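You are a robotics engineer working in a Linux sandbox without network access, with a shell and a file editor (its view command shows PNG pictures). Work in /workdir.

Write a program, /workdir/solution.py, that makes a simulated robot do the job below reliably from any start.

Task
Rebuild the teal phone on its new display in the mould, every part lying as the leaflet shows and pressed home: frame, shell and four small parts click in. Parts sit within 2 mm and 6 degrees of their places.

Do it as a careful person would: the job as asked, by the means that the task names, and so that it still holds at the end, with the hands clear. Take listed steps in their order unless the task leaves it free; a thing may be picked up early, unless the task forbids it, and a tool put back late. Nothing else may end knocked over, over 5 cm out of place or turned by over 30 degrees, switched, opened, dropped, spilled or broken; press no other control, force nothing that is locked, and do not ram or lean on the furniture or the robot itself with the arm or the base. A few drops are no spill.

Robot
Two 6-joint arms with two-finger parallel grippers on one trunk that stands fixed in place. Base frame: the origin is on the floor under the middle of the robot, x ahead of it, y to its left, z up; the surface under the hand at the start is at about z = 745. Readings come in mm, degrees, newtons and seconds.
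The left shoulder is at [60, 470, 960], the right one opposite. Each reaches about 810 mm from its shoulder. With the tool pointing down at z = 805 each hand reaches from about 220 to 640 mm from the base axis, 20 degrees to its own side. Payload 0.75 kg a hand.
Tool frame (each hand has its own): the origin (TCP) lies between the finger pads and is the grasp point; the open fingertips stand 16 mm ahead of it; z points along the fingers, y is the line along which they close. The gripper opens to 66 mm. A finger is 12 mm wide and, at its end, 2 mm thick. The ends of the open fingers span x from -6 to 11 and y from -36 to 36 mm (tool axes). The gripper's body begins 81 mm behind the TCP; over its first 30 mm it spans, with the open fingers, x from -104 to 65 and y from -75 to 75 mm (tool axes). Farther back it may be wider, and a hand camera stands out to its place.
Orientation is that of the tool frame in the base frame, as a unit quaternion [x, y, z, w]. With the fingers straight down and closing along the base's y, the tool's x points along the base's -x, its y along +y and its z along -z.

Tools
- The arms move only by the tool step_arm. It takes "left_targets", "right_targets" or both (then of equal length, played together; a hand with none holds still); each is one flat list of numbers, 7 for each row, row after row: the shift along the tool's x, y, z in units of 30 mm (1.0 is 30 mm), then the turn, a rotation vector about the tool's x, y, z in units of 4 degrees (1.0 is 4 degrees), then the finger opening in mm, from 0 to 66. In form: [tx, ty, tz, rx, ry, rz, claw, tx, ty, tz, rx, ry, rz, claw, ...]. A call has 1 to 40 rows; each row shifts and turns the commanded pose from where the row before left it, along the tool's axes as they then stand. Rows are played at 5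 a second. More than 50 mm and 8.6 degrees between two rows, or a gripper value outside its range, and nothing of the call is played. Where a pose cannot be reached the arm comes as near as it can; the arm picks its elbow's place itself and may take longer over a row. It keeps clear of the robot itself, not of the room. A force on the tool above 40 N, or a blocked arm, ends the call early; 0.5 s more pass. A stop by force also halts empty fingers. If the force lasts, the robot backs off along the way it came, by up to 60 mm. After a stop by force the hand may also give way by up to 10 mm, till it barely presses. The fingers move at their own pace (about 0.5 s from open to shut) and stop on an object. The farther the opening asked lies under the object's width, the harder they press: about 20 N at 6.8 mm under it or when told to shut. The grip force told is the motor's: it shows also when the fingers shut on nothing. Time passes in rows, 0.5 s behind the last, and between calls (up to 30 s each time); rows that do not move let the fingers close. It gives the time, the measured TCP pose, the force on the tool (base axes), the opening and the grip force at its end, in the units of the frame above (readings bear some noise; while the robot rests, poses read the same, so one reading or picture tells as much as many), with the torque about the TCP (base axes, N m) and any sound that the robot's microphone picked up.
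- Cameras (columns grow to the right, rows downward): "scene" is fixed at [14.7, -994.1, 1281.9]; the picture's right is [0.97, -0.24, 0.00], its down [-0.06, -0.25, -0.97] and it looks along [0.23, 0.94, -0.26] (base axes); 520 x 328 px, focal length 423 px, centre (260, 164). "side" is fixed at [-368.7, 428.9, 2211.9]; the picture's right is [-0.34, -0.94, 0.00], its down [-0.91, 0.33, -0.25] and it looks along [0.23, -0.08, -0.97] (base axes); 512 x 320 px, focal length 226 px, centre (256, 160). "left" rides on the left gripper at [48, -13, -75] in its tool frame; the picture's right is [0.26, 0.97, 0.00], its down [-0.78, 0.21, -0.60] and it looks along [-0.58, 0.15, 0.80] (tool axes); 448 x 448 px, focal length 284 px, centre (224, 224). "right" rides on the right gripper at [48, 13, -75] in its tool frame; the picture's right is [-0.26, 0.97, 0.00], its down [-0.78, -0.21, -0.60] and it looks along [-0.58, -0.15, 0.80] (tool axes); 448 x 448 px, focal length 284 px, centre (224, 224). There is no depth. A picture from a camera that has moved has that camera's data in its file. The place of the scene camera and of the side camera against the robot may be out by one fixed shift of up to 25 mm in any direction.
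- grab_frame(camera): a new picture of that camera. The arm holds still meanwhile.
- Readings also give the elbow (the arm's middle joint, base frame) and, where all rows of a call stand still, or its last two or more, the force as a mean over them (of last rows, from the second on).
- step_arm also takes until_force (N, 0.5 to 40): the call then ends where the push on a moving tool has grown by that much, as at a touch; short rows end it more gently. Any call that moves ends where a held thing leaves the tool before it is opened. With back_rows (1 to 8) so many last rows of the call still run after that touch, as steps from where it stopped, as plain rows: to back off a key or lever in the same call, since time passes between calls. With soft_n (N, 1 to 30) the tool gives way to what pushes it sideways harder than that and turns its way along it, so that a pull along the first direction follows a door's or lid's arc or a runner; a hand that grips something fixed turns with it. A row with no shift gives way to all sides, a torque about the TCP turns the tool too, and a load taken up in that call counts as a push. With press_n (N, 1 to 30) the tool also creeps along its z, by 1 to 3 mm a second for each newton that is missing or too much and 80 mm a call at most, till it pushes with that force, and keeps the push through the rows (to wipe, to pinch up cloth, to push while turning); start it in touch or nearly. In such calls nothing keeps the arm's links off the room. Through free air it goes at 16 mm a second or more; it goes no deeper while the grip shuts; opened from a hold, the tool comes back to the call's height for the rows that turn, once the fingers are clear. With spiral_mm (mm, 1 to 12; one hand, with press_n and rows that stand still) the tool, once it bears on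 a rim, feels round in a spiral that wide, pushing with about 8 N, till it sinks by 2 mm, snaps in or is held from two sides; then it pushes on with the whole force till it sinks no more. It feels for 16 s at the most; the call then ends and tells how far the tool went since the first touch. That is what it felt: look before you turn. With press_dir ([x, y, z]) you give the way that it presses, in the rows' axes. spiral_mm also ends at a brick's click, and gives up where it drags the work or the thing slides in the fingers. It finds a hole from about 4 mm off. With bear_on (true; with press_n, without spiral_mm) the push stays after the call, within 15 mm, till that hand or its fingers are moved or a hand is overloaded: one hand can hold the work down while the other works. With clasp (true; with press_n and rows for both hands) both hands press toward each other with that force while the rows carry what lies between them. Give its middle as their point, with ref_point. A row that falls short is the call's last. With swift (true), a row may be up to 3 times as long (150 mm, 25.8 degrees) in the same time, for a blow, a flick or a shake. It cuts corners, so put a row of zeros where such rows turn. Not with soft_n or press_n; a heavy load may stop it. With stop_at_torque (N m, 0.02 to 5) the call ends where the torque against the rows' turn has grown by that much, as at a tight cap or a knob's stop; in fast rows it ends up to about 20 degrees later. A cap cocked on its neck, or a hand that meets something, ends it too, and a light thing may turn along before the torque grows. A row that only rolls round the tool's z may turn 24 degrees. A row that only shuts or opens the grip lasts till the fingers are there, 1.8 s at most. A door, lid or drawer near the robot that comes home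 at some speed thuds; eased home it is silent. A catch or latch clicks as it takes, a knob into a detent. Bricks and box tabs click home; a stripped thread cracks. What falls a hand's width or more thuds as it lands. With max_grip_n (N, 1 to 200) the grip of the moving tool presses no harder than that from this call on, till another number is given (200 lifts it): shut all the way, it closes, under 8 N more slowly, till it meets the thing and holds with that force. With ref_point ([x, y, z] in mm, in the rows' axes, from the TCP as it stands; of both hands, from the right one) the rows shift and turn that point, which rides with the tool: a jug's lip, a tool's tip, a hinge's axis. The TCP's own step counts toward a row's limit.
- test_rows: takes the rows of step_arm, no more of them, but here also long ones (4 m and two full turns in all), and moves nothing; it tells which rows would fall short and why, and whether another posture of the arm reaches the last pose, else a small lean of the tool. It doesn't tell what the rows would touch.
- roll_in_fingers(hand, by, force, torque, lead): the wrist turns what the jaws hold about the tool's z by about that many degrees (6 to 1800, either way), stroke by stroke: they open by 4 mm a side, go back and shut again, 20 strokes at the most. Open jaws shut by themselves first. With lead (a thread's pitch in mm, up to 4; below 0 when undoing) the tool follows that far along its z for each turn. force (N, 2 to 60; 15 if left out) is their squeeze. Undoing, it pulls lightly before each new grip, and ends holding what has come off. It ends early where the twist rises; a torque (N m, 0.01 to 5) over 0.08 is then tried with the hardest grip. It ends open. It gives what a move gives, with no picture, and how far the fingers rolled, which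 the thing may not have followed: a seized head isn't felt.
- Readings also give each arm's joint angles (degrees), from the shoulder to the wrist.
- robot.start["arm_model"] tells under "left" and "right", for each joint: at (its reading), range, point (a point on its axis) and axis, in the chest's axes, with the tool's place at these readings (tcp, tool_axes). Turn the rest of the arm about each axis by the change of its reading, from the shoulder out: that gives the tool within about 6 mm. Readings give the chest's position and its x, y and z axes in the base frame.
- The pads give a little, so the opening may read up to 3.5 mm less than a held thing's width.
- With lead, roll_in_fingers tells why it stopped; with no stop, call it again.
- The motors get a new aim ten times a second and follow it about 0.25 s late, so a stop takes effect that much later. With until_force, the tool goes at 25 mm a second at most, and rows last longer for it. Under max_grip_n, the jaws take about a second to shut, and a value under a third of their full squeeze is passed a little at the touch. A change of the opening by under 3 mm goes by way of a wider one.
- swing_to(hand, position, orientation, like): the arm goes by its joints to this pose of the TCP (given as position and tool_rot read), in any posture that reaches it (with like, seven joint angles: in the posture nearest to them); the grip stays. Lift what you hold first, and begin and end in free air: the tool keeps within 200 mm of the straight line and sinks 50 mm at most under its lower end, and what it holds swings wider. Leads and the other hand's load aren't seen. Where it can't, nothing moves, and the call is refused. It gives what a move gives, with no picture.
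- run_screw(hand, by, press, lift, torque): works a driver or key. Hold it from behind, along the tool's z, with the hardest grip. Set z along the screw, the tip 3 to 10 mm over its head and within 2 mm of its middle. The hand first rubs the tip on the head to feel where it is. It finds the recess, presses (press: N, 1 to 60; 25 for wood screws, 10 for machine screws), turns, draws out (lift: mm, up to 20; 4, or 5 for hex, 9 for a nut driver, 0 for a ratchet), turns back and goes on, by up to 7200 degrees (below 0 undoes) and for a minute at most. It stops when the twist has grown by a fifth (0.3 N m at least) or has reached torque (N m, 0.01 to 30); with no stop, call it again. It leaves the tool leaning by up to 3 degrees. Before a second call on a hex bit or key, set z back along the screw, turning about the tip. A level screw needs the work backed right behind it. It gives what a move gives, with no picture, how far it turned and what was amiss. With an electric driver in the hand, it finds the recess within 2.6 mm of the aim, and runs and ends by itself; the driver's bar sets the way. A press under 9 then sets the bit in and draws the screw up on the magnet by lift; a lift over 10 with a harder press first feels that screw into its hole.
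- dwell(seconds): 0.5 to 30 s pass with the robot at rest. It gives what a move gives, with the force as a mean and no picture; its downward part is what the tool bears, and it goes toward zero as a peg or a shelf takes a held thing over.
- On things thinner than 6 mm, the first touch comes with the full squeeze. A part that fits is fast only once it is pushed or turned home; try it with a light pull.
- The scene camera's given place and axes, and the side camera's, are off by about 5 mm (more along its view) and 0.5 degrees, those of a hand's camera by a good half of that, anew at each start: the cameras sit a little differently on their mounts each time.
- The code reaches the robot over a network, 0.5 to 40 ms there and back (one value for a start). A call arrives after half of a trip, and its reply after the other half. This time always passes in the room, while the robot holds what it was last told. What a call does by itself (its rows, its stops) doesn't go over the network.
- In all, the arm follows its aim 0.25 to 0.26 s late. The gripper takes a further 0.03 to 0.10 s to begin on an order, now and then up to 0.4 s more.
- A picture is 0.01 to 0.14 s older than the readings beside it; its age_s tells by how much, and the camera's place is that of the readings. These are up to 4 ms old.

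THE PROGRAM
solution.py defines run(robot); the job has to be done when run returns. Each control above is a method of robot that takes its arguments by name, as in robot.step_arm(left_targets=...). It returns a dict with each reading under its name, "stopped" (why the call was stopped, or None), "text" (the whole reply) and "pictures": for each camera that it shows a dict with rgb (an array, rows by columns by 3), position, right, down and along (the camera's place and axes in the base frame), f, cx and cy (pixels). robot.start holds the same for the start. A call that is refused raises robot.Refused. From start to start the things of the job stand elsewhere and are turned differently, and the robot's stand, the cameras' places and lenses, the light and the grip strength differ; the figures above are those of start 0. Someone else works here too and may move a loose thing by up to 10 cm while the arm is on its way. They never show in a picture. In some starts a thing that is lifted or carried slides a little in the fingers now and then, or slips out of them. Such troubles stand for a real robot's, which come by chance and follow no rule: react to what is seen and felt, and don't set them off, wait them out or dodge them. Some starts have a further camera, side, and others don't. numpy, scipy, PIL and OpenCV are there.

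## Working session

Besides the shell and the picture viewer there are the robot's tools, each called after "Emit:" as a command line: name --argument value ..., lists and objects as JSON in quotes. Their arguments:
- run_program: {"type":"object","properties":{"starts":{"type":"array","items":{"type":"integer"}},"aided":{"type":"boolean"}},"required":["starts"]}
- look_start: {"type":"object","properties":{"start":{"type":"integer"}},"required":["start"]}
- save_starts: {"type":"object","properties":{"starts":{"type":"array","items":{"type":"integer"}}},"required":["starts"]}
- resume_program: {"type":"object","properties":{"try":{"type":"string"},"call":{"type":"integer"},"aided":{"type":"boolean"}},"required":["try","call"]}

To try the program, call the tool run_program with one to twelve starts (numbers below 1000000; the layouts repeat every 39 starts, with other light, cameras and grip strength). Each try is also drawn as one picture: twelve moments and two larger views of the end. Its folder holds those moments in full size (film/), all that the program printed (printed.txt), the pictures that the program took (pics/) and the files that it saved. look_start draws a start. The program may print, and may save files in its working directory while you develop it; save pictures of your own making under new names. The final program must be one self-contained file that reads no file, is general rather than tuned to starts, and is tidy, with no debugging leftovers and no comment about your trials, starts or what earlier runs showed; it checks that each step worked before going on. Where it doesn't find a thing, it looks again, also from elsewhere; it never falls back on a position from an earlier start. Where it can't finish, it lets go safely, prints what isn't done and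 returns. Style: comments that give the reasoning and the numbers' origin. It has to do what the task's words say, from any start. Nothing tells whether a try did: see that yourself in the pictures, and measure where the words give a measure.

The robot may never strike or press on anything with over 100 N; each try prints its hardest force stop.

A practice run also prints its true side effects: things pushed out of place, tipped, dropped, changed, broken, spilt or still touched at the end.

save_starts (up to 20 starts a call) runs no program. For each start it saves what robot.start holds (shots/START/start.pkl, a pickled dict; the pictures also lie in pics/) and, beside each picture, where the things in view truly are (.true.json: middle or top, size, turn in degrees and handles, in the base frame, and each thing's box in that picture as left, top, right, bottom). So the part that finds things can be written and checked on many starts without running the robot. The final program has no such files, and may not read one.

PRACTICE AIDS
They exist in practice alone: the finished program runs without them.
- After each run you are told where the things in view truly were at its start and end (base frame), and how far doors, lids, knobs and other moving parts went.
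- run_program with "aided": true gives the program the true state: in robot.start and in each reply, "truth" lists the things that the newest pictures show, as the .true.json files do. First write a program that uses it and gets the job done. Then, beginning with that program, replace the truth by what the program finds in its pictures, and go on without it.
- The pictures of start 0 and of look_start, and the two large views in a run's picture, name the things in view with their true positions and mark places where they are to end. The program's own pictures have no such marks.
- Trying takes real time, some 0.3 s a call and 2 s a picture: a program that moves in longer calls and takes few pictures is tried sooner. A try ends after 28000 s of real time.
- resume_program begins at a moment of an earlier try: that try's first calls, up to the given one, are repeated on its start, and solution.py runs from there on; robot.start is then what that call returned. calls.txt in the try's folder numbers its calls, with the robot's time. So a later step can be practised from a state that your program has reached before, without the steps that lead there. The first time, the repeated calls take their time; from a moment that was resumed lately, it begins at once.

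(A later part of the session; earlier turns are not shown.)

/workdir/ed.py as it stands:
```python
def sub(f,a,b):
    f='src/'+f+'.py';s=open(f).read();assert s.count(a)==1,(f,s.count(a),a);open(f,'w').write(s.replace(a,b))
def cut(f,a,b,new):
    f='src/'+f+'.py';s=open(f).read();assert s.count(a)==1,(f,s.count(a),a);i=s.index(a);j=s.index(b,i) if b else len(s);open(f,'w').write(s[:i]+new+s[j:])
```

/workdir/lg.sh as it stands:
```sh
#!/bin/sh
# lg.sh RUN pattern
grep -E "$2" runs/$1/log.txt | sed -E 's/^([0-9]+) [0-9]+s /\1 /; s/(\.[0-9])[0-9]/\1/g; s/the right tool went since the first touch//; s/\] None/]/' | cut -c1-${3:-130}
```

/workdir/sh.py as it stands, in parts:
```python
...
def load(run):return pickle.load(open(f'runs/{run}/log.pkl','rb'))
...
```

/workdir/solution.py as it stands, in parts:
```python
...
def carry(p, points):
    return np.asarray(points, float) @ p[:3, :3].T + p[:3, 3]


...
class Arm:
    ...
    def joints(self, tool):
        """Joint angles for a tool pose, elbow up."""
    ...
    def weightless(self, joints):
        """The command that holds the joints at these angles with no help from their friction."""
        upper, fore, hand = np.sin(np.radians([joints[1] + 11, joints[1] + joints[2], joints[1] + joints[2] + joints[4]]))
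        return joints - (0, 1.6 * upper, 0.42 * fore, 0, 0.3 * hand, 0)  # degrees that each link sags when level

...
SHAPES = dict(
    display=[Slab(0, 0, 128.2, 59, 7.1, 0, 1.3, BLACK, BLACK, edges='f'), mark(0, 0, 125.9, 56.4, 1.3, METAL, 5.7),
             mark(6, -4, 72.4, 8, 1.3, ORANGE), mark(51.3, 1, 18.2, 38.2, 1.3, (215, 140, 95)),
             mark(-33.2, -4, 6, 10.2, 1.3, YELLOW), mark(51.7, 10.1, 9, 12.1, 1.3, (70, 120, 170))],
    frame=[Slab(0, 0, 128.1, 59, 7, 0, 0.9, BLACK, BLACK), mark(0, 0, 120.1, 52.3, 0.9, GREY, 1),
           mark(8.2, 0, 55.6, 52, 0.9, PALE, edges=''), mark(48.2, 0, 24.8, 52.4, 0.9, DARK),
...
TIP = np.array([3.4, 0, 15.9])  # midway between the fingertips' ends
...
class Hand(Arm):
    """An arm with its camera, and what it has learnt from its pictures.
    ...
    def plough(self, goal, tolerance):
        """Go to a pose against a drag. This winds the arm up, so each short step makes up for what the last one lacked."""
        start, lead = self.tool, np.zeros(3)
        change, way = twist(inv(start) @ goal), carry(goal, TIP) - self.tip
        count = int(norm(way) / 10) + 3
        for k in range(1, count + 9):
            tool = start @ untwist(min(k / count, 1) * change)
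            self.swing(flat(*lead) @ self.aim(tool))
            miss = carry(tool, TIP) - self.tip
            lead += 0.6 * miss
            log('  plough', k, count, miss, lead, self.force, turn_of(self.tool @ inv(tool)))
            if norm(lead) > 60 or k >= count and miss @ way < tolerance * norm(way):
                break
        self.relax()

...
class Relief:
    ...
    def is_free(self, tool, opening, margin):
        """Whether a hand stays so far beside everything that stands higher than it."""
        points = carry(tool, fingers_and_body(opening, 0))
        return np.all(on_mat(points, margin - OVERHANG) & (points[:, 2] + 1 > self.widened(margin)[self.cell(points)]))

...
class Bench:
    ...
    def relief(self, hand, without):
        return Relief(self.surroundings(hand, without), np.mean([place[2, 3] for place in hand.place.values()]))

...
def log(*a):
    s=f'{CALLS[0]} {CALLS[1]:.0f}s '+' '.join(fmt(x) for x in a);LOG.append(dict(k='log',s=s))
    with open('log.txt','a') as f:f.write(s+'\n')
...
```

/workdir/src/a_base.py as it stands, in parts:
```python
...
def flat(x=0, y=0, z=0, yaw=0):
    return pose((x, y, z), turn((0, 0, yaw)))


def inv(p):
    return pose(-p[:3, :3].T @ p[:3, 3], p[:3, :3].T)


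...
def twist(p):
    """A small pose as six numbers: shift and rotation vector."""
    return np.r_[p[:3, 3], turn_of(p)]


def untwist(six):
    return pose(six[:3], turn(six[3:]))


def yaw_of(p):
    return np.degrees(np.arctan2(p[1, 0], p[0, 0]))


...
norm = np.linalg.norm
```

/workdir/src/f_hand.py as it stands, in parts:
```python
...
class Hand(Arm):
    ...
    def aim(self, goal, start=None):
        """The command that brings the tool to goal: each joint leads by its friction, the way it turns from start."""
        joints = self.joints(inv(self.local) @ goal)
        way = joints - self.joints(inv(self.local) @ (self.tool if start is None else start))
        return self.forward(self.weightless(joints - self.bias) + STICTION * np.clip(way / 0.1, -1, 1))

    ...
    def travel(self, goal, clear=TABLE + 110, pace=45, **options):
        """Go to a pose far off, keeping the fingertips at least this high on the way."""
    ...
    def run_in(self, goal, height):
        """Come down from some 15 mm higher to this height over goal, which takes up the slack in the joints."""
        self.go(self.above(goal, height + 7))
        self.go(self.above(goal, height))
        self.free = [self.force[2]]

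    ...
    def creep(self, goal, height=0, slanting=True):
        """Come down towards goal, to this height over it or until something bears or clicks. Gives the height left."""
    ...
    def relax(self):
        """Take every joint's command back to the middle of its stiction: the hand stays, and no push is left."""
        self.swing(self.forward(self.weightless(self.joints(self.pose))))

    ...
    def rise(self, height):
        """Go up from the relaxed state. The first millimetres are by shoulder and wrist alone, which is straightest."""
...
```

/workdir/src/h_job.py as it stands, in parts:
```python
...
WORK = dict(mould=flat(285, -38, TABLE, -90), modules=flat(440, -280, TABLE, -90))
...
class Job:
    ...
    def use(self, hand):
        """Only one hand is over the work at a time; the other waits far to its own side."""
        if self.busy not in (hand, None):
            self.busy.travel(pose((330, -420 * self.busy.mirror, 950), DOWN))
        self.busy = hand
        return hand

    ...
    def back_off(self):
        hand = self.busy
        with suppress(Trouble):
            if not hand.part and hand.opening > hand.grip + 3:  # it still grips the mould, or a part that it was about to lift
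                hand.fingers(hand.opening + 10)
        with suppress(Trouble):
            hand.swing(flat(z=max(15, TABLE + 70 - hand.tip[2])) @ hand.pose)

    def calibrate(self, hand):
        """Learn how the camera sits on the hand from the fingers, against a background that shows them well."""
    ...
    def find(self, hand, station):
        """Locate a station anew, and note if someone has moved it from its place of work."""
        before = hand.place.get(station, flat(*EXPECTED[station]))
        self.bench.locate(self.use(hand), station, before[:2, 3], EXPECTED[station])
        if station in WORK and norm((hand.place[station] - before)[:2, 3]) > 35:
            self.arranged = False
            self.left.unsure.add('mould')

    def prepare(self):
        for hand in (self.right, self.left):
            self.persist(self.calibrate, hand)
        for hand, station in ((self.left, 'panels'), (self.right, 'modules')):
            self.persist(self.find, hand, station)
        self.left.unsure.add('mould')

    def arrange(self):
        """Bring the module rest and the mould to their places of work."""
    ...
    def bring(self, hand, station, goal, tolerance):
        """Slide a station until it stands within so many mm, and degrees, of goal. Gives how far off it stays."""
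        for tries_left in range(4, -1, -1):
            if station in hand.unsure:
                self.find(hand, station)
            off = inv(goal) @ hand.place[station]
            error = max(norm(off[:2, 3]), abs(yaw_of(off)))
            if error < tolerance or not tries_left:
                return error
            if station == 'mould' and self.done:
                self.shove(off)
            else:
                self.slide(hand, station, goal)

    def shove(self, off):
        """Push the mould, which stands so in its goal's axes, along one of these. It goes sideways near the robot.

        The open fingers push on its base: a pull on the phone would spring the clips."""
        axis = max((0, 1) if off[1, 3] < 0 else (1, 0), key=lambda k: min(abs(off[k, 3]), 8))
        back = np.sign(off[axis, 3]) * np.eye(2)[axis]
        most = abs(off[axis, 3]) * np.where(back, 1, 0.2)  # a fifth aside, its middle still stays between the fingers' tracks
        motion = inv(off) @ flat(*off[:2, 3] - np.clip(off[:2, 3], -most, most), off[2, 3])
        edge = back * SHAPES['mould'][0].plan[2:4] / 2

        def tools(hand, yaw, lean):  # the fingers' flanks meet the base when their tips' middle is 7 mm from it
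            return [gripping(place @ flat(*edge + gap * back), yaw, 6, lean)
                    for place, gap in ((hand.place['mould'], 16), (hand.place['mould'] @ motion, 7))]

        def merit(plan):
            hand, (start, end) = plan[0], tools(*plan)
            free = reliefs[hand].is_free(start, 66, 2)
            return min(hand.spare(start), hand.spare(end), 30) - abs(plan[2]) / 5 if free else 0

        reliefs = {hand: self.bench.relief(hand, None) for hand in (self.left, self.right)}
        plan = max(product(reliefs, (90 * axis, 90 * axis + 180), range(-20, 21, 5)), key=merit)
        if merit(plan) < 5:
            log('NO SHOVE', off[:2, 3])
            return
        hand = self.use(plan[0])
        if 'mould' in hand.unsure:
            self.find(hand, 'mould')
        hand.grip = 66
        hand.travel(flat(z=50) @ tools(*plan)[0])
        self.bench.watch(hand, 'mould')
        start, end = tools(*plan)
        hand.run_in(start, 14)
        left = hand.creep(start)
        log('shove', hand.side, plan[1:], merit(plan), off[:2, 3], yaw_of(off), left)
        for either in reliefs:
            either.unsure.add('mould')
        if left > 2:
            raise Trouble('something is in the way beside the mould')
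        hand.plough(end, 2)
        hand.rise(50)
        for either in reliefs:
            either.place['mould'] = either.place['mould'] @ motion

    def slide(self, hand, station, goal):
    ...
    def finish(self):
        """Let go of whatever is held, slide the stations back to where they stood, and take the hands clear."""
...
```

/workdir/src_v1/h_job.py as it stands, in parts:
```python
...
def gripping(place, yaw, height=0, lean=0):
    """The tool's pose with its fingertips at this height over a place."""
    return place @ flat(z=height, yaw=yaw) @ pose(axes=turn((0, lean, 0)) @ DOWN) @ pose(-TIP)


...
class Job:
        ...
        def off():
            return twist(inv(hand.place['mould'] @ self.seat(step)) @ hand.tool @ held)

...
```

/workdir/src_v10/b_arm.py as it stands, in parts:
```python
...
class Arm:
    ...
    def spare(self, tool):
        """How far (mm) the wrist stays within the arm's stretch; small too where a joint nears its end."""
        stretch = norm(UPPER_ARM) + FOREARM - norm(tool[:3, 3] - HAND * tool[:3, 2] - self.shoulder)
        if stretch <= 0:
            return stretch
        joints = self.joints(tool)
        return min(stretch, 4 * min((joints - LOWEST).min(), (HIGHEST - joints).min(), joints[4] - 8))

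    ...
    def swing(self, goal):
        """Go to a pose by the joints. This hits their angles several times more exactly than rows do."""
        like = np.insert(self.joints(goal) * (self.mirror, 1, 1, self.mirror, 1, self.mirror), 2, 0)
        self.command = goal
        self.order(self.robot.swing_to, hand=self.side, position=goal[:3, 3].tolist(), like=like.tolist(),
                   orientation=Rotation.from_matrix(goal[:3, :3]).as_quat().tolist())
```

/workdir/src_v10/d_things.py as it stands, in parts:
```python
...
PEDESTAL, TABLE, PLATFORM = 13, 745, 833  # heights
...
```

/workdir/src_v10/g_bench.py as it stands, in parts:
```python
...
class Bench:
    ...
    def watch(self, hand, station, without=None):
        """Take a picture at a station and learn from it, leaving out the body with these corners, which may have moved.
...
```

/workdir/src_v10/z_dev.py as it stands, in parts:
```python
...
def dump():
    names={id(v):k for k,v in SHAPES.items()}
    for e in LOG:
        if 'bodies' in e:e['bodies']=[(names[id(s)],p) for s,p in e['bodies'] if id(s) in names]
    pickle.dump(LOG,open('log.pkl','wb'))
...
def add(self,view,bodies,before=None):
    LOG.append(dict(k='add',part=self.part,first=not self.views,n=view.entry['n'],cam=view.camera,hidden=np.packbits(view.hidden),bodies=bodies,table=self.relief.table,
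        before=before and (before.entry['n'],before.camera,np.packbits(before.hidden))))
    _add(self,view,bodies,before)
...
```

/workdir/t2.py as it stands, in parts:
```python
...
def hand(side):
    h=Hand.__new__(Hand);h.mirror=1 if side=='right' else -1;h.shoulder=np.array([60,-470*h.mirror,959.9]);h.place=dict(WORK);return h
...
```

```bash
cd /workdir && grep -n -B1 -A8 "def clears_platform" src/*.py; grep -n "PLATFORM\|platform" src/*.py | head; grep -n -A12 "def is_free" src/g_relief.py; cat t_off2.py; cat src/z_dev.py | head -75; sed -n 715,722p runs/038_start36/calls.txt | cut -c1-400
```

```text
src/d_things.py-94-
src/d_things.py:95:def clears_platform(points):
src/d_things.py-96-    return np.all(on_mat(points, -OVERHANG) | (points[:, 2] > PLATFORM + 25))
src/d_things.py-97-
src/d_things.py-98-
src/d_things.py-99-def mat_points(spacing, place, margin=0):
src/d_things.py-100-    """Points all over the free table, the nearest to a place first."""
src/d_things.py-101-    points = MAT.mean(0) + lattice(*MAT[1] - MAT[0] - 2 * margin, spacing)
src/d_things.py-102-    return points[np.argsort(norm(points - place[:2, 3], axis=1))]
src/d_things.py-103-
src/d_things.py:61:PEDESTAL, TABLE, PLATFORM = 13, 745, 833  # heights
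src/d_things.py:63:OVERHANG = np.array([42, 25])  # how far the gripper's body may stand out over that; the robot's platform begins at x = 165
src/d_things.py:95:def clears_platform(points):
src/d_things.py:96:    return np.all(on_mat(points, -OVERHANG) | (points[:, 2] > PLATFORM + 25))
src/h_job.py:524:                             and clears_platform(carry(tool, fingers_and_body(66, 66)))), 1)
37:    def is_free(self, tool, opening, margin):
38-        """Whether a hand stays so far beside everything that stands higher than it."""
39-        points = carry(tool, fingers_and_body(opening, 0))
40-        return np.all(on_mat(points, margin - OVERHANG) & (points[:, 2] + 1 > self.widened(margin)[self.cell(points)]))
41-
42-    def clearings(self, part, place, margin):
43-        """Places where the ground is level so far round a part, the nearest first."""
44-        for point in mat_points(8, place, radius(part) + 20):
45-            heights = self.under(part, flat(*point, 0, yaw_of(place)), margin)
46-            if np.ptp(heights) < 1:
47-                yield flat(*point, heights.max(), yaw_of(place))
48-
49-    def route(self, part, start, goal, shoulder):
import pickle,glob,os
from solution import *
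import solution as S
S.log=lambda *a:print(*[fmt(x) for x in a])
st=pickle.load(open(sorted(glob.glob('shots/*/start.pkl'))[0],'rb'))
class R:start=st
class Done(Exception):pass
J=Job(R())
def trav(self,goal,*a,**k):
    print('  ',self.side,np.round(carry(goal,TIP)),np.round(goal[:3,0],2),np.round(goal[:3,2],2),np.round(self.joints(goal)));raise Done
Hand.travel=trav;Job.use=lambda s,h:h
for p,g in(((285,-38,-87),(510,105,-90)),((268,-50,-87),(510,155,-90)),((300,105,-90),(510,105,-90)),((310,100,-90),(545,105,-90)),((262,155,-92),(510,155,-90)),((350,20,-70),(285,-38,-90)),((285,20,-90),(285,-38,-90)),((500,80,-90),(510,105,-90))):
    for h in(J.left,J.right):h.place=dict(mould=flat(p[0],p[1],745,p[2]),**({'modules':WORK['modules'].copy()} if h is J.right else {'panels':flat(500,340,745,-90)}))
    print(p,g)
    try:J.shove(inv(flat(g[0],g[1],745,g[2]))@J.left.place['mould'])
    except Done:pass
import pickle,time
LOG=[];HANDS={}
def fmt(a):
    if isinstance(a,np.ndarray):return '['+' '.join(f'{x:.2f}' if abs(x)<10 else f'{x:.1f}' for x in a.ravel())+']'
    return f'{a:.2f}' if isinstance(a,(float,np.floating)) else str(a)
CALLS=[0,0.]
def log(*a):
    s=f'{CALLS[0]} {CALLS[1]:.0f}s '+' '.join(fmt(x) for x in a);LOG.append(dict(k='log',s=s))
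    with open('log.txt','a') as f:f.write(s+'\n')
_note=Arm.note
def note(self,reply):
    _note(self,reply)
    if reply is self.robot.start and not hasattr(self,'command'):return
    CALLS[0]+=1;CALLS[1]=reply['t']
    extra=[l for l in reply['text'].split('\n') if not l.startswith(('t:','truth','picture','left_','right_','chest ','left joints','right joints'))]
    if extra or reply.get('stopped'):log('TEXT',extra,reply.get('stopped'))
    LOG.append(dict(k='arm',n=CALLS[0],t=reply['t'],h=self.side,pose=self.pose,tool=self.tool,cmd=self.command,F=self.force,M=np.array(reply[self.side+'_torque']),q=reply[self.side+'_joint angles'],op=self.opening,grip=self.grip,ff=reply[self.side+'_finger_force']))
Arm.note=note
_look=Hand.look
def look(self):
    v=_look(self);CALLS[0]+=1
    v.entry=dict(k='pic',n=CALLS[0],h=self.side,pic=dict(png=cv2.imencode('.png',np.rint(v.image**2-12).astype(np.uint8))[1].tobytes(),f=v.focal,cx=224,cy=224,position=v.told[:3,3],right=v.told[:3,0],down=v.told[:3,1],along=v.told[:3,2]),cam=v.camera,hidden=np.packbits(v.hidden),tool=self.tool,pose=self.pose,mount=self.mount,op=self.opening,tag='')
    LOG.append(v.entry);return v
Hand.look=look
_listen=Arm.listen
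def listen(self,reply):
    _listen(self,reply)
    if reply.get('truth') and reply.get('pictures'):
        T=reply['truth'];T=T['things'] if isinstance(T,dict) else T
        LOG.append(dict(k='truth',n=CALLS[0]+1,things=T))
        for t in T:TRUTH[t['name']]=t
Arm.listen=listen
TRUTH={}
TN=dict(display='small display',frame='mid frame',vib='vibration motor',selfie='selfie camera',ear='earpiece',main='main board',shield='shield lid',cam='main camera',charge='charging board',speaker='loudspeaker',jack='headphone jack',batt='slim battery',shell='teal phone shell',glass='camera glass')
def truth(part):
    t=TRUTH.get(TN[part]);return 'T' if t is None else f"T {t['centre']} yaw {t['yaw']} tilt {t.get('tilt')} {t.get('foot_top_z')}"

def save(job,name):
    rb=job.left.robot;st={}
    for h in(job.left,job.right):st[h.side]={k:v for k,v in h.__dict__.items() if k!='robot'}
    st['job']={k:v for k,v in job.__dict__.items() if k not in('left','right','bench')};st['parts']=job.bench.parts;st['calls']=list(CALLS)
    pickle.dump(st,open(f'state_{name}.pkl','wb'));log('SAVED',name)
def restore(robot,path):
    st=pickle.load(open(path,'rb'));job=Job.__new__(Job);job.__dict__.update(st['job']);job.bench=Bench();job.bench.parts=st['parts'];CALLS[:]=st['calls']
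    for side in('left','right'):
        h=Hand.__new__(Hand);h.__dict__.update(st[side]);h.robot=robot;setattr(job,side,h)
    return job
def dump():
    names={id(v):k for k,v in SHAPES.items()}
    for e in LOG:
        if 'bodies' in e:e['bodies']=[(names[id(s)],p) for s,p in e['bodies'] if id(s) in names]
    pickle.dump(LOG,open('log.pkl','wb'))
DROP=dict(p=0,n={},rng=np.random.default_rng(1),at=None)
def hop(job,hand,k,count,place):
    e=((hand.tool@hand.held)-place)[:3,3];DROP.setdefault('e',[]).append(e)
    if k==0:
        DROP['e']=[e];DROP['at']=None
        if DROP['n'].get(hand.part,0)<2 and count>12 and DROP['rng'].random()<DROP['p']:DROP['at']=4*DROP['rng'].integers(0,count//4+1)
    if k==count-1:E=np.array(DROP['e']);log('carried',count//4,'z',E[:,2].min(),E[:,2].max(),'xy',np.abs(E[:,:2]).max())
    if k==DROP['at']:
        r=DROP['rng'];DROP['n'][hand.part]=DROP['n'].get(hand.part,0)+1
        hand.go(flat(*r.uniform(-8,8,2),r.uniform(1,6))@place@flat(yaw=r.normal()*8)@inv(hand.held))
        log('DROPTEST',hand.part,k//4,count//4);hand.part=None;hand.fingers(min(66,hand.span+20));raise Astray('test drop',hand.tool@hand.held)
_add=Stray.add
def add(self,view,bodies,before=None):
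    LOG.append(dict(k='add',part=self.part,first=not self.views,n=view.entry['n'],cam=view.camera,hidden=np.packbits(view.hidden),bodies=bodies,table=self.relief.table,
        before=before and (before.entry['n'],before.camera,np.packbits(before.hidden))))
    _add(self,view,bodies,before)
Stray.add=add
_guesses=Stray.guesses
def guesses(self,centres,reach):
    t=time.process_time();G=_guesses(self,centres,reach);LOG.append(dict(k='guesses',centres=centres,reach=reach,G=G,n=CALLS[0],t=time.process_time()-t));return G
Stray.guesses=guesses
715 744.4 s swing_to
716 745.1 s swing_to
717 745.9 s swing_to
718 746.6 s swing_to
719 747.4 s swing_to
720 748.1 s swing_to
721 749.0 s swing_to
722 749.9 s swing_to
```

```bash
cd /workdir && cat > an10.py <<'E'
import pickle,sys,glob
from solution import *
np.set_printoptions(precision=2,suppress=True,linewidth=170)
st=pickle.load(open(sorted(glob.glob('shots/*/start.pkl'))[0],'rb'))
class R:start=st
H={s:Hand(R(),s) for s in('left','right')}
L=pickle.load(open(f'runs/{sys.argv[1]}/log.pkl','rb'))
for e in L:
    if e['k']=='arm' and int(sys.argv[2])<=e['n']<=int(sys.argv[3]):
        h=H[e['h']];q=h.joints(e['pose']);lag=h.joints(e['cmd'])-h.weightless(q)
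        print(e['n'],np.round(carry(e['tool'],TIP),1),np.round(q),lag,e['F'],e['M'],e['op'])
E
python3 an10.py 038_start36 708 722; python3 an10.py 038_start26 590 596; ls runs/038_start36/film
```

```text
708 [247.  117.  751.8] [-62.  29. 108.  -1.  44. -68.] [-0.18  0.98  0.08  0.01  0.08 -0.03] [ 0.2 -1.1  2.9] [ 0.15  0.03 -0.05] 65.7
709 [246.7 117.2 749.6] [-62.  30. 108.  -1.  43. -68.] [-0.26  0.85  0.13  0.16  0.1  -0.22] [ 0.8 -1.   2.8] [ 0.15  0.13 -0.03] 65.7
710 [245.8 117.2 748.8] [-62.  30. 108.  -1.  43. -69.] [-0.14  0.89  0.08  0.01  0.16  0.01] [ 1.2 -0.9  2.6] [ 0.15  0.04 -0.02] 65.7
711 [252.6 118.  747.6] [-61.  30. 108.  -1.  44. -67.] [ 0.37  0.83 -0.58  0.02  0.31  0.11] [-3.9  5.7  1. ] [-0.2  -0.08 -0.03] 65.8
712 [253.3 116.1 747.3] [-61.  31. 106.  -1.  45. -67.] [ 1.55  0.75 -0.74  0.4  -0.23  1.01] [-8.5  6.1  3.7] [-0.15 -0.13  0.15] 65.8
713 [265.7 113.2 748.7] [-60.  32. 105.  -1.  46. -64.] [ 2.13  0.89 -0.84  0.52  0.02  0.39] [-9.   5.3  2.4] [-0.15 -0.12 -0.09] 65.5
714 [273.4 111.9 750. ] [-59.  32. 103.  -2.  47. -63.] [ 2.9   1.04 -0.8   0.95 -0.34  1.18] [-12.9   5.9   6.8] [ 0.1  -0.04  0.14] 65.5
715 [285.4 111.8 750.5] [-57.  33. 102.  -2.  47. -61.] [ 3.33  1.07 -0.53  1.06 -0.66  1.3 ] [-14.6   4.3   9.6] [0.05 0.   0.11] 65.4
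716 [296.  111.9 751.4] [-56.  34. 100.  -2.  48. -59.] [ 3.75  1.25 -0.39  1.13 -0.81  0.78] [-14.7   4.1  10.5] [ 0.12 -0.12  0.05] 65.7
717 [303.6 111.7 752.1] [-55.  34.  99.  -2.  49. -58.] [ 4.37  1.56 -0.47  1.35 -0.95  0.55] [-20.6   5.   20.8] [0.51 0.08 0.17] 65.6
718 [309.1 110.4 753.2] [-54.  34.  98.  -2.  50. -57.] [ 5.39  1.99 -0.56  1.54 -1.43  1.32] [-24.7  10.4  27.8] [-0.58  0.02  0.03] 65.7
719 [332.4 112.6 753.6] [-52.  35.  96.  -2.  50. -56.] [ 4.63  2.2  -0.23  1.52 -0.75  2.63] [-17.5   0.7  21. ] [0.74 0.13 0.41] 64.8
720 [332.5 112.4 753.6] [-52.  36.  96.  -2.  50. -56.] [ 5.52  2.72 -0.64  1.54 -0.58  3.6 ] [-23.    2.8  26.5] [0.82 0.   0.47] 64.9
721 [332.3 112.  753.6] [-52.  36.  95.  -2.  51. -56.] [ 6.93  3.42 -1.39  1.55 -1.26  5.1 ] [ 1.4 -0.8  2. ] [0.08 0.15 0.04] 65.9
722 [327.3 118.8 796.7] [-52.  31.  94.  -2.  59. -57.] [ 0.02 -0.87 -0.39  0.01  0.27 -0.02] [ 1.   0.2 -4.3] [-0.16 -0.08  0.02] 65.6
590 [ 293.  -139.7  748. ] [ 51.  28. 115.  10.  31. 126.] [ 0.2   0.81 -0.56 -0.39  0.07  0.53] [-3.2 -4.6  2.3] [ 0.12 -0.1  -0.06] 66.1
591 [ 298.6 -136.8  747.4] [ 51.  29. 113.   9.  33. 127.] [ 1.07  0.82 -0.88  0.07 -0.3   1.06] [ -5.2 -10.5   3.9] [ 0.07 -0.14 -0.01] 66.1
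592 [ 303.9 -127.4  747.5] [ 51.  30. 110.   8.  34. 129.] [ 1.84  0.65 -0.76  0.48 -0.43  1.15] [ -3.2 -10.1   1.9] [ 0.13 -0.1   0.08] 66.1
593 [ 300.3 -113.2  748.4] [ 53.  31. 108.   8.  35. 132.] [ 1.48  0.75 -1.01  0.8  -0.33  0.22] [-3.3 -9.2  0.8] [ 0.15 -0.06 -0.04] 66.1
594 [ 301.6 -102.   748.7] [ 54.  32. 106.   8.  36. 133.] [ 1.54  0.65 -0.91  0.32 -0.15  0.52] [ -3.1 -12.5   4.3] [0.03 0.01 0.12] 66.1
595 [301.4 -92.5 749.6] [ 54.  33. 104.   7.  37. 134.] [ 1.35  0.68 -0.83  0.31 -0.28  0.47] [ -3.1 -10.3   2.7] [-0.07 -0.09  0.03] 66.1
596 [302.9 -84.3 749.5] [ 55.  34. 102.   7.  38. 134.] [ 1.33  0.69 -0.82  0.24 -0.34  0.8 ] [ -3.3 -11.3   1.3] [-0.07 -0.09  0.08] 66.1
00_0s.png
01_38s.png
02_72s.png
03_96s.png
04_136s.png
05_193s.png
06_267s.png
07_385s.png
08_539s.png
09_633s.png
10_740s.png
11_830s.png
```

```bash
cd /workdir && cat pp.py | head -30; python3 - <<'E'
import pickle
L=pickle.load(open('runs/038_start36/log.pkl','rb'))
print([(e['n'],e['h']) for e in L if e['k']=='pic' and 690<e['n']<760])
E
```

```text
# pp.py scale cols crop run:call ...   straight from pics/
import sys,glob,cv2,numpy as np
sc=float(sys.argv[1]);cols=int(sys.argv[2]);cr=[0,0,448,448] if sys.argv[3]=='-' else [int(x) for x in sys.argv[3].split(',')];ims=[]
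for a in sys.argv[4:]:
    r,ns=a.split(':');F={int(f.split('/')[-1].split('_')[0]):f for f in glob.glob(f'runs/{r.replace("_","_start")}/pics/*t.png')}
    G=[int(l.split()[0]) for l in open(f'runs/{r.replace("_","_start")}/calls.txt') if 'grab_frame' in l];F=dict(zip(G,[F[k] for k in sorted(F) if k>0]))
    for n in ns.split(','):
        k=min(F,key=lambda k:abs(k-int(n)));im=cv2.imread(F[k])[cr[1]:cr[3],cr[0]:cr[2]]
        im=cv2.resize(im,None,fx=sc,fy=sc,interpolation=cv2.INTER_CUBIC if sc>=1 else cv2.INTER_AREA);im=(255*(im/255.)**.8).astype(np.uint8)
        cv2.putText(im,f'{r[4:]}:{k}',(3,13),0,.45,(0,255,255),1);ims.append(im)
h,w=ims[0].shape[:2];M=np.zeros(((len(ims)+cols-1)//cols*h,cols*w,3),np.uint8)
for k,i in enumerate(ims):r,c=divmod(k,cols);M[r*h:r*h+h,c*w:c*w+w]=i
cv2.imwrite('v/a.png',M)
[(699, 'left'), (701, 'left'), (703, 'left'), (724, 'left'), (726, 'left'), (728, 'left'), (730, 'left'), (732, 'left'), (755, 'left'), (757, 'left'), (759, 'left')]
```

View /workdir/runs/038_start36/film/10_740s.png

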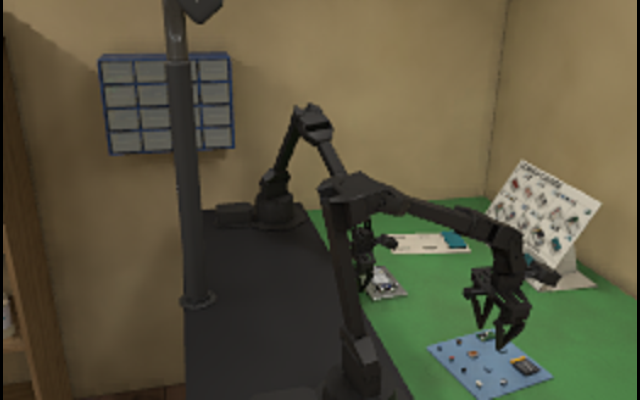

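```bash
cd /workdir && sed -n 60,66p src/d_things.py && cat > x18.py <<'E'
def plough(self, goal, tolerance, lead, mode):
    start = self.tool
    change, way = twist(inv(start) @ goal), carry(goal, TIP) - self.tip
    count = int(norm(way) / 10) + 1
    rows=[]
    for k in range(1, count + 9):
        tool = start @ untwist(min(k / count, 1) * change)
        self.swing(flat(*lead) @ self.aim(tool))
        miss = carry(tool, TIP) - self.tip
        lead[:2] += 0.6 * miss[:2]
        if mode==1:lead[2] += 0.6*max(miss[2],0) if self.force[2]>4 else 0.6*miss[2]
        if mode==2:lead[2] += 0.3*miss[2]+0.15*max(self.force[2]-3,0)
        rows.append((miss[2],lead[2],self.force[2],self.force[0],miss[1]))
        if norm(lead) > 60 or k >= count and miss @ way < tolerance * norm(way) or self.force[2]>20:
            break
    R=np.array(rows)
    log('  ',k,count,'dz',R[:,0].min(),R[:,0].max(),'lz',R[:,1].min(),R[:,1].max(),'Fz',R[:,2].mean(),R[:,2].max(),'Fx',R[:,3].mean(),R[:,3].min(),'dy',np.abs(R[:,4]).max(),lead)
def run(robot):
  try:
    J=Job(robot);hand=J.left
    J.calibrate(hand);J.find(hand,'mould');home=hand.place['mould'].copy()
    for yaw,l0,l1,mode in((90,0,0,0),(90,0,0,2),(90,0,-20,1),(90,0,-20,2),(270,0,12,2)):
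      try:
        J.bring(hand,'mould',flat(315 if yaw==90 else 345,home[1,3],745,-90),15)
        def tools():
            p=hand.place['mould'];d=home[0,3]-p[0,3]
            return [gripping(p@flat(0,-53-gap+s),yaw,6,lean) for gap,s,lean in((16,0,l0),(7,45,l1),(7,d,l1))]
        hand.grip=66;hand.travel(flat(z=50)@tools()[0]);J.bench.watch(hand,'mould');a,b,c=tools()
        hand.run_in(a,14);left=hand.creep(a);log('VAR',yaw,l0,l1,mode,left,hand.spare(c));hand.unsure.add('mould')
        lead=np.zeros(3);plough(hand,b,99,lead,mode);plough(hand,c,2,lead,mode);hand.relax();hand.rise(50)
        hand.place['mould']=home.copy();J.find(hand,'mould');off=inv(home)@hand.place['mould'];log('  end',off[:2,3],yaw_of(hand.place['mould']))
      except Trouble as e:log('TROUBLE',e);J.back_off();hand.unsure.add('mould')
  except (Trouble,Stuck) as e:log('STUCK',repr(e))
  except Exception:
    import traceback;log('CRASH',traceback.format_exc())
  finally:dump()
E
./mk.sh src/h_job.py src/z_dev.py x18.py
```

```text
STATIONS = list(WAITING)
PEDESTAL, TABLE, PLATFORM = 13, 745, 833  # heights
MAT = np.array([(215, -430), (660, 620)])  # the free table: from its near edge to the leaflet, and to the next bench
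OVERHANG = np.array([42, 25])  # how far the gripper's body may stand out over that; the robot's platform begins at x = 165

# Pedestals and posts are not measured on: they only hide things and stand in the way.
SHAPES['modules'] += [Slab(*at, *((18.5, 16.5) if part == 'shield' else np.multiply(SHAPES[part][0].plan[2:4], 0.8)),
```

Emit:
run_program --starts '[36,26]' --aided true

```text
start 36: the program ran to its end; ended at 353 s after 365 calls; force stops 0; side effects: none; picture: runs/039_start36/film.png
truly, at the start (base frame, mm): small display middle [473.0, 365.0, 759.0], turned -100.0 degrees; earpiece middle [391.0, -117.0, 760.0], turned -76.0 degrees; selfie camera middle [402.0, -162.0, 760.0], turned -76.0 degrees; vibration motor middle [379.0, -73.0, 760.0], turned -76.0 degrees; main board middle [510.0, -45.0, 759.0], turned -76.0 degrees; charging board middle [524.0, -99.0, 760.0], turned -76.0 degrees; headphone jack middle [415.0, -212.0, 760.0], turned -76.0 degrees; slim battery middle [543.0, -171.0, 760.0], turned -76.0 degrees; mid frame middle [562.0, 349.0, 760.0], turned -100.0 degrees; main camera middle [433.0, -59.0, 760.0], turned -76.0 degrees; shield lid middle [446.0, -109.0, 759.0], turned -76.0 degrees; loudspeaker middle [460.0, -161.0, 760.0], turned -76.0 degrees; teal phone shell middle [650.0, 333.0, 762.0], turned -100.0 degrees; camera glass middle [473.0, -212.0, 759.0], turned -76.0 degrees; panel rest middle [562.0, 349.0, 751.0], turned -100.0 degrees; display mould middle [560.0, 105.0, 758.0], turned -90.0 degrees
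truly, at the end (base frame, mm): small display middle [473.0, 365.0, 759.0], turned -100.0 degrees; earpiece middle [391.0, -117.0, 760.0], turned -76.0 degrees; selfie camera middle [402.0, -162.0, 760.0], turned -76.0 degrees; vibration motor middle [379.0, -73.0, 760.0], turned -76.0 degrees; main board middle [510.0, -45.0, 759.0], turned -76.0 degrees; charging board middle [524.0, -99.0, 760.0], turned -76.0 degrees; headphone jack middle [415.0, -212.0, 760.0], turned -76.0 degrees; slim battery middle [543.0, -171.0, 760.0], turned -76.0 degrees; mid frame middle [562.0, 349.0, 760.0], turned -100.0 degrees; main camera middle [433.0, -59.0, 760.0], turned -76.0 degrees; shield lid middle [446.0, -109.0, 759.0], turned -76.0 degrees; loudspeaker middle [460.0, -161.0, 760.0], turned -76.0 degrees; teal phone shell middle [650.0, 333.0, 762.0], turned -100.0 degrees; camera glass middle [473.0, -212.0, 759.0], turned -76.0 degrees; display mould middle [564.0, 106.0, 758.0], turned -88.0 degrees; panel rest middle [562.0, 349.0, 751.0], turned -100.0 degrees

start 26: the program ran to its end; ended at 376 s after 382 calls; force stops 0; side effects: none; picture: runs/039_start26/film.png
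truly, at the start (base frame, mm): small display middle [418.0, 362.0, 759.0], turned -67.0 degrees; earpiece middle [415.0, -91.0, 760.0], turned -68.0 degrees; selfie camera middle [432.0, -134.0, 760.0], turned -68.0 degrees; vibration motor middle [398.0, -49.0, 760.0], turned -68.0 degrees; main board middle [524.0, -4.0, 759.0], turned -68.0 degrees; charging board middle [545.0, -56.0, 760.0], turned -68.0 degrees; slim battery middle [573.0, -124.0, 760.0], turned -68.0 degrees; mid frame middle [500.0, 397.0, 760.0], turned -67.0 degrees; main camera middle [450.0, -28.0, 760.0], turned -68.0 degrees; shield lid middle [469.0, -76.0, 759.0], turned -68.0 degrees; loudspeaker middle [490.0, -126.0, 760.0], turned -68.0 degrees; teal phone shell middle [583.0, 433.0, 762.0], turned -67.0 degrees; camera glass middle [509.0, -174.0, 759.0], turned -68.0 degrees; panel rest middle [500.0, 397.0, 751.0], turned -67.0 degrees; module rest middle [499.0, -92.0, 751.0], turned -68.0 degrees; display mould middle [610.0, 155.0, 758.0], turned -90.0 degrees
truly, at the end (base frame, mm): small display middle [418.0, 362.0, 759.0], turned -67.0 degrees; earpiece middle [415.0, -91.0, 760.0], turned -68.0 degrees; selfie camera middle [432.0, -134.0, 760.0], turned -68.0 degrees; vibration motor middle [398.0, -49.0, 760.0], turned -68.0 degrees; main board middle [524.0, -4.0, 759.0], turned -68.0 degrees; charging board middle [545.0, -56.0, 760.0], turned -68.0 degrees; slim battery middle [573.0, -124.0, 760.0], turned -68.0 degrees; mid frame middle [500.0, 397.0, 760.0], turned -67.0 degrees; main camera middle [450.0, -28.0, 760.0], turned -68.0 degrees; shield lid middle [469.0, -76.0, 759.0], turned -68.0 degrees; loudspeaker middle [490.0, -126.0, 760.0],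 turned -68.0 degrees; teal phone shell middle [583.0, 433.0, 762.0], turned -67.0 degrees; camera glass middle [509.0, -174.0, 759.0], turned -68.0 degrees; display mould middle [613.0, 165.0, 758.0], turned -86.0 degrees; panel rest middle [500.0, 397.0, 751.0], turned -67.0 degrees; phone leaflet middle [827.0, 254.0, 878.0], turned -86.0 degrees
```

```bash
cd /workdir; for s in 36 26; do echo == $s; ./lg.sh 039_start$s "VAR| dz |  end|TROUBLE|CRASH|STUCK" 170; done
```

```text
== 36
50 VAR 90 0 0 0 -0.4 34.1
56    6 6 dz -1.2 1.5 lz 0.0 0.0 Fz 5.2 9.5 Fx -9.6 -11.9 dy 5.5 [18.9 9.5 0.0]
77    21 21 dz -5.0 -0.8 lz 0.0 0.0 Fz 9.8 15.9 Fx -15.1 -19.3 dy 8.3 [17.1 22.8 0.0]
85   end [-24.5 11.3] -88.4
121 VAR 90 0 0 2 0.2 34.8
127    6 6 dz -2.3 1.4 lz 0.4 2.0 Fz 5.3 11.0 Fx -9.9 -14.3 dy 5.8 [22.2 13.4 2.0]
149    22 21 dz -5.4 -1.7 lz -5.3 2.8 Fz 9.7 18.1 Fx -14.7 -19.1 dy 4.1 [21.3 28.2 -5.3]
157   end [-11.8 0.5] -87.7
193 VAR 90 0 -20 1 -0.7 85.2
199    6 6 dz -0.4 1.7 lz 0.0 1.1 Fz 4.9 14.6 Fx -5.8 -14.2 dy 5.7 [14.7 7.3 0.8]
219    20 20 dz -0.5 1.8 lz 1.9 2.8 Fz 2.9 13.2 Fx -9.8 -15.8 dy 1.4 [14.4 12.9 2.2]
227   end [-6.5 2.0] -87.7
262 VAR 90 0 -20 2 0.2 84.5
268    6 6 dz -1.1 1.1 lz 0.1 1.7 Fz 2.7 9.9 Fx -4.3 -7.9 dy 4.6 [14.2 6.6 1.7]
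289    21 21 dz -0.7 0.9 lz 2.0 2.7 Fz 2.1 3.7 Fx -9.7 -12.6 dy 1.0 [14.8 12.7 2.5]
297   end [-4.9 1.1] -87.9
333 VAR 270 0 12 2 -0.2 68.3
339    6 6 dz -0.7 1.3 lz 0.1 3.0 Fz 5.3 17.8 Fx -8.5 -15.2 dy 4.4 [17.8 4.6 3.0]
357    18 18 dz -1.1 0.2 lz 2.3 3.1 Fz 2.3 7.5 Fx -10.7 -15.0 dy 2.5 [15.1 13.4 2.4]
365   end [-1.5 1.7] -88.5
== 26
49 VAR 90 0 0 0 0.3 32.3
55    6 6 dz -2.6 1.7 lz 0.0 0.0 Fz 4.6 15.1 Fx -9.4 -16.2 dy 4.5 [16.4 9.2 0.0]
80    25 25 dz -4.8 -0.6 lz 0.0 0.0 Fz 10.1 15.0 Fx -15.5 -19.4 dy 8.1 [13.1 17.6 0.0]
88   end [-19.1 -2.6] -85.2
123 VAR 90 0 0 2 -0.2 29.4
129    6 6 dz -1.3 1.5 lz 0.2 2.1 Fz 3.0 7.9 Fx -7.9 -11.0 dy 3.5 [15.7 7.7 1.7]
154    25 25 dz -4.7 -1.4 lz -3.4 2.5 Fz 10.1 16.2 Fx -14.8 -19.2 dy 6.4 [15.1 25.4 -3.4]
162   end [-21.5 -0.5] -87.7
197 VAR 90 0 -20 1 -0.1 86.2
203    6 6 dz -0.8 2.0 lz -0.3 1.2 Fz 3.9 14.2 Fx -5.6 -12.3 dy 4.7 [13.8 6.2 1.2]
228    25 25 dz -0.9 1.4 lz 2.1 3.5 Fz 2.3 4.7 Fx -9.7 -14.2 dy 1.7 [12.0 12.0 2.9]
236   end [-6.6 1.0] -87.2
271 VAR 90 0 -20 2 -0.2 87.0
277    6 6 dz -1.6 0.5 lz -0.0 2.5 Fz 4.2 15.5 Fx -5.3 -13.9 dy 3.0 [11.8 5.7 2.0]
301    24 24 dz -0.6 0.9 lz 2.3 3.3 Fz 2.1 4.2 Fx -9.5 -12.2 dy 1.4 [12.1 12.8 2.9]
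309   end [-12.6 1.1] -85.8
346 VAR 270 0 12 2 -0.3 72.7
352    6 6 dz -0.1 2.3 lz 0.2 3.1 Fz 2.9 6.4 Fx -7.6 -11.1 dy 4.8 [15.8 4.2 3.1]
374    22 22 dz -1.9 0.2 lz 2.4 4.9 Fz 2.8 18.9 Fx -10.6 -16.3 dy 1.8 [11.8 12.4 2.4]
382   end [-12.7 0.1] -86.1
```

```bash
cd /workdir && cat > e12.py <<'E'
from ed import *
cut('h_job','    def shove(self, off):','        hand = self.use(plan[0])','''    def shove(self, off):
        """Push the mould, which stands so in its goal's axes, along one of these. It goes sideways near the robot.

        The open fingers push on its base: a pull on the phone would spring the clips."""
        axis = max((0, 1) if off[1, 3] < 0 else (1, 0), key=lambda k: min(abs(off[k, 3]), 8 + 0.1 * norm(off[:2, 3])))
        back = np.sign(off[axis, 3]) * np.eye(2)[axis]
        edge, facing = back * SHAPES['mould'][0].plan[2:4] / 2, np.degrees(np.arctan2(back[1], back[0]))
        upright = {facing: 10, facing + 180: -20}  # for either yaw of the hand, the lean that stands the leading flanks upright

        def motion(yaw, lean):  # slanting flanks ride up on the base, so they go only until there is room to lean
            way = min(abs(off[axis, 3]), 55 if abs(lean - upright[yaw]) > 5 else np.inf)
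            most = way * np.where(back, 1, 0.2)  # a fifth aside, its middle still stays between the fingers' tracks
            return inv(off) @ flat(*off[:2, 3] - np.clip(off[:2, 3], -most, most), off[2, 3])

        def tools(hand, yaw, lean):  # the fingers' flanks meet the base when their tips' middle is 6 mm from it
            return [gripping(place @ flat(*edge + gap * back), yaw, 6, lean)
                    for place, gap in ((hand.place['mould'], 16), (hand.place['mould'] @ motion(yaw, lean), 6))]

        def merit(plan):
            (hand, yaw, lean), (start, end) = plan, tools(*plan)
            spare = min(hand.spare(start), hand.spare(end), 30)
            return spare - abs(lean - upright[yaw]) / 2 if spare > 8 and reliefs[hand].is_free(start, 66, 2) else -np.inf

        reliefs = {hand: self.bench.relief(hand, None) for hand in (self.left, self.right)}
        plan = max(product(reliefs, upright, range(-20, 21, 5)), key=merit)
        if merit(plan) == -np.inf:
            log('NO SHOVE', off[:2, 3])
            return
''')
sub('h_job',"either.place['mould'] @ motion\n","either.place['mould'] @ motion(*plan[1:])\n")
sub('h_job',"        for tries_left in range(4, -1, -1):\n            if station in hand.unsure","        for tries_left in range(6, -1, -1):\n            if station in hand.unsure")
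sub('f_hand',"            lead += 0.6 * miss\n","            lead += (0.6, 0.6, 0.3) * miss\n            lead[2] += 0.15 * max(self.force[2] - 3, 0)  # bearing down would only add to the drag\n")
E
python3 e12.py && ./mk.sh src/h_job.py src/z_dev.py x18.py && grep -n -A45 "def shove" solution.py | tail -22 && python3 t_off2.py
```

```text
1524-        plan = max(product(reliefs, upright, range(-20, 21, 5)), key=merit)
1525-        if merit(plan) == -np.inf:
1526-            log('NO SHOVE', off[:2, 3])
1527-            return
1528-        hand = self.use(plan[0])
1529-        if 'mould' in hand.unsure:
1530-            self.find(hand, 'mould')
1531-        hand.grip = 66
1532-        hand.travel(flat(z=50) @ tools(*plan)[0])
1533-        self.bench.watch(hand, 'mould')
1534-        start, end = tools(*plan)
1535-        hand.run_in(start, 14)
1536-        left = hand.creep(start)
1537-        log('shove', hand.side, plan[1:], merit(plan), off[:2, 3], yaw_of(off), left)
1538-        for either in reliefs:
1539-            either.unsure.add('mould')
1540-        if left > 2:
1541-            raise Trouble('something is in the way beside the mould')
1542-        hand.plough(end, 2)
1543-        hand.rise(50)
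1544-        for either in reliefs:
1545-            either.place['mould'] = either.place['mould'] @ motion(*plan[1:])
(285, -38, -87) (510, 105, -90)
   right [ 290. -142.  801.] [-0.05  0.98  0.17] [-0.01  0.17 -0.98] [ 51.  19. 115.  11.  39. 130.]
(268, -50, -87) (510, 155, -90)
   right [ 273. -154.  801.] [-0.05  0.98  0.17] [-0.01  0.17 -0.98] [ 52.  17. 120.  11.  36. 130.]
(300, 105, -90) (510, 105, -90)
   left [231. 105. 801.] [-1.    0.    0.09] [-0.09  0.   -1.  ] [-62.  25. 104.  -6.  53. -59.]
(310, 100, -90) (545, 105, -90)
   left [241. 100. 801.] [-1.  0. -0.] [ 0.  0. -1.] [-64.  25. 104.   0.  51. -64.]
(262, 155, -92) (510, 155, -90)
NO SHOVE [-0.00 -248.0]
(350, 20, -70) (285, -38, -90)
   left [415.  44. 801.] [-0.93 -0.34  0.17] [-0.16 -0.06 -0.98] [-46.  54.  50.  -9.  80. -64.]
(285, 20, -90) (285, -38, -90)
   left [285. 124. 801.] [ 0.   -0.98  0.17] [ 0.   -0.17 -0.98] [ -54.   21.  113.   -9.   39. -137.]
(500, 80, -90) (510, 105, -90)
NO SHOVE [25.0 -10.0]
```

```bash
cd /workdir && python3 an10.py 038_start26 588 616 | cut -c1-60 | awk 'NR%4==1'; python3 an10.py 038_start26 636 636 | cut -c1-60; python3 an10.py 038_start36 671 693 | cut -c1-60 | awk 'NR%5==1'; ./lg.sh 038_start26 "now " 150; python3 - <<'E'
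import glob,json,collections
S=collections.Counter()
for d in glob.glob('shots/*/'):
    for f in glob.glob(d+'**/*.true.json',recursive=True):
        T=json.load(open(f));T=T['things'] if isinstance(T,dict) else T
        m=[t for t in T if t['name']=='display mould']
        if m:S[tuple(round(x) for x in m[0]['centre'][:2])+(round(m[0]['yaw']),)]+=1;break
print(S)
E
```

```text
588 [ 293.7 -147.   751. ] [ 50.  26. 116.  11.  31. 125.] [
592 [ 303.9 -127.4  747.5] [ 51.  30. 110.   8.  34. 129.] [
596 [302.9 -84.3 749.5] [ 55.  34. 102.   7.  38. 134.] [ 1.
600 [309.7 -49.6 749.1] [ 57.  38.  93.   6.  42. 138.] [ 1.
604 [313.6 -13.5 749.9] [ 59.  43.  83.   5.  47. 141.] [ 1.
608 [319.9  20.6 749.8] [ 60.  49.  71.   4.  53. 144.] [ 1.
612 [327.7  56.9 750. ] [ 61.  56.  57.   3.  59. 147.] [ 1.
616 [329.   75.3 752.9] [ 62.  60.  48.   3.  64. 148.] [-0.
636 [222.6 170.6 748.9] [-56.  26. 117. -14.  42. -43.] [-0.
671 [ 294.8 -133.9  748.6] [ 55.  31. 107.  -4.  43. 140.] [
676 [ 301.9 -102.   747.6] [ 56.  36.  98.  -5.  48. 144.] [
681 [303.  -57.7 749.3] [ 59.  41.  87.  -5.  53. 147.] [ 1.
686 [306.3 -15.  748.2] [ 61.  47.  74.  -5.  59. 150.] [ 1.
691 [308.8  28.4 747.5] [ 63.  55.  58.  -5.  67. 153.] [ 1.
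43 now modules [433.4 -261.1 744.5] -77.8 [0.0 0.0 -0.0 1.7 0.2 1.3]
76 now mould [296.3 -42.3 744.7] -84.1 [0.0 -0.1 0.4 2.3 1.0 -4.8]
101 now mould [292.4 -40.2 744.2] -87.1 [0.0 -0.2 0.6 2.3 0.9 -4.7]
283 TEXT ['stopped (left hand): the held thing left the tool; the commanded pose is now the measured one'] stopped (left hand): the held thing left th
648 TEXT ['stops so far: 1, the hardest at 40 N', 'stopped (left hand): the force on the tool passed its limit at 40 N (the readings are from after th
648 TROUBLE bring stopped (left hand): the force on the tool passed its limit at 40 N (the readings are from after the stop); the commanded pose is no
678 TEXT ['stops so far: 2, the hardest at 40 N', 'stopped (left hand): the force on the tool passed its limit at 40 N (the readings are from after th
678 TROUBLE bring stopped (left hand): the force on the tool passed its limit at 40 N (the readings are from after the stop); the commanded pose is no
708 TEXT ['stops so far: 3, the hardest at 40 N', 'stopped (left hand): the force on the tool passed its limit at 40 N (the readings are from after th
708 TROUBLE bring stopped (left hand): the force on the tool passed its limit at 40 N (the readings are from after the stop); the commanded pose is no
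763 now modules [507.8 -101.9 744.6] -80.1 [0.0 0.0 0.0 1.7 -0.0 1.7]
Counter({(510, 105, -90): 23, (560, 105, -90): 3, (510, 155, -90): 2, (610, 155, -90): 1, (560, 155, -90): 1, (560, 205, -90): 1})
```

```bash
cd /workdir && python3 - <<'E'
import glob,json,collections
for d in glob.glob('shots/*/'):
    for f in glob.glob(d+'**/*.true.json',recursive=True):
        T=json.load(open(f));T=T['things'] if isinstance(T,dict) else T
        m=[t for t in T if t['name']=='display mould']
        if m:
            if m[0]['centre'][:2]!=[510,105]:print(d,m[0]['centre'])
            break
E
cat > x19.py <<'E'
def run(robot):
  try:
    J=Job(robot);J.prepare();J.find(J.left,'mould')
    if J.left.place['mould'][0,3]<535:WORK['mould']=flat(272,-38,TABLE,-90)
    J.arrange();J.find(J.right,'mould');J.done=['x']
    log('FINISH');J.finish();log('FINISHED')
  except (Trouble,Stuck) as e:log('STUCK',repr(e))
  except Exception:
    import traceback;log('CRASH',traceback.format_exc())
  finally:dump()
E
./mk.sh src/h_job.py src/z_dev.py x19.py
```

```text
shots/17/ [510.0, 155.0, 758.0]
shots/26/ [610.0, 155.0, 758.0]
shots/29/ [510.0, 155.0, 758.0]
shots/36/ [560.0, 105.0, 758.0]
shots/18/ [560.0, 155.0, 758.0]
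shots/16/ [560.0, 105.0, 758.0]
shots/1/ [560.0, 205.0, 758.0]
shots/28/ [560.0, 105.0, 758.0]
```

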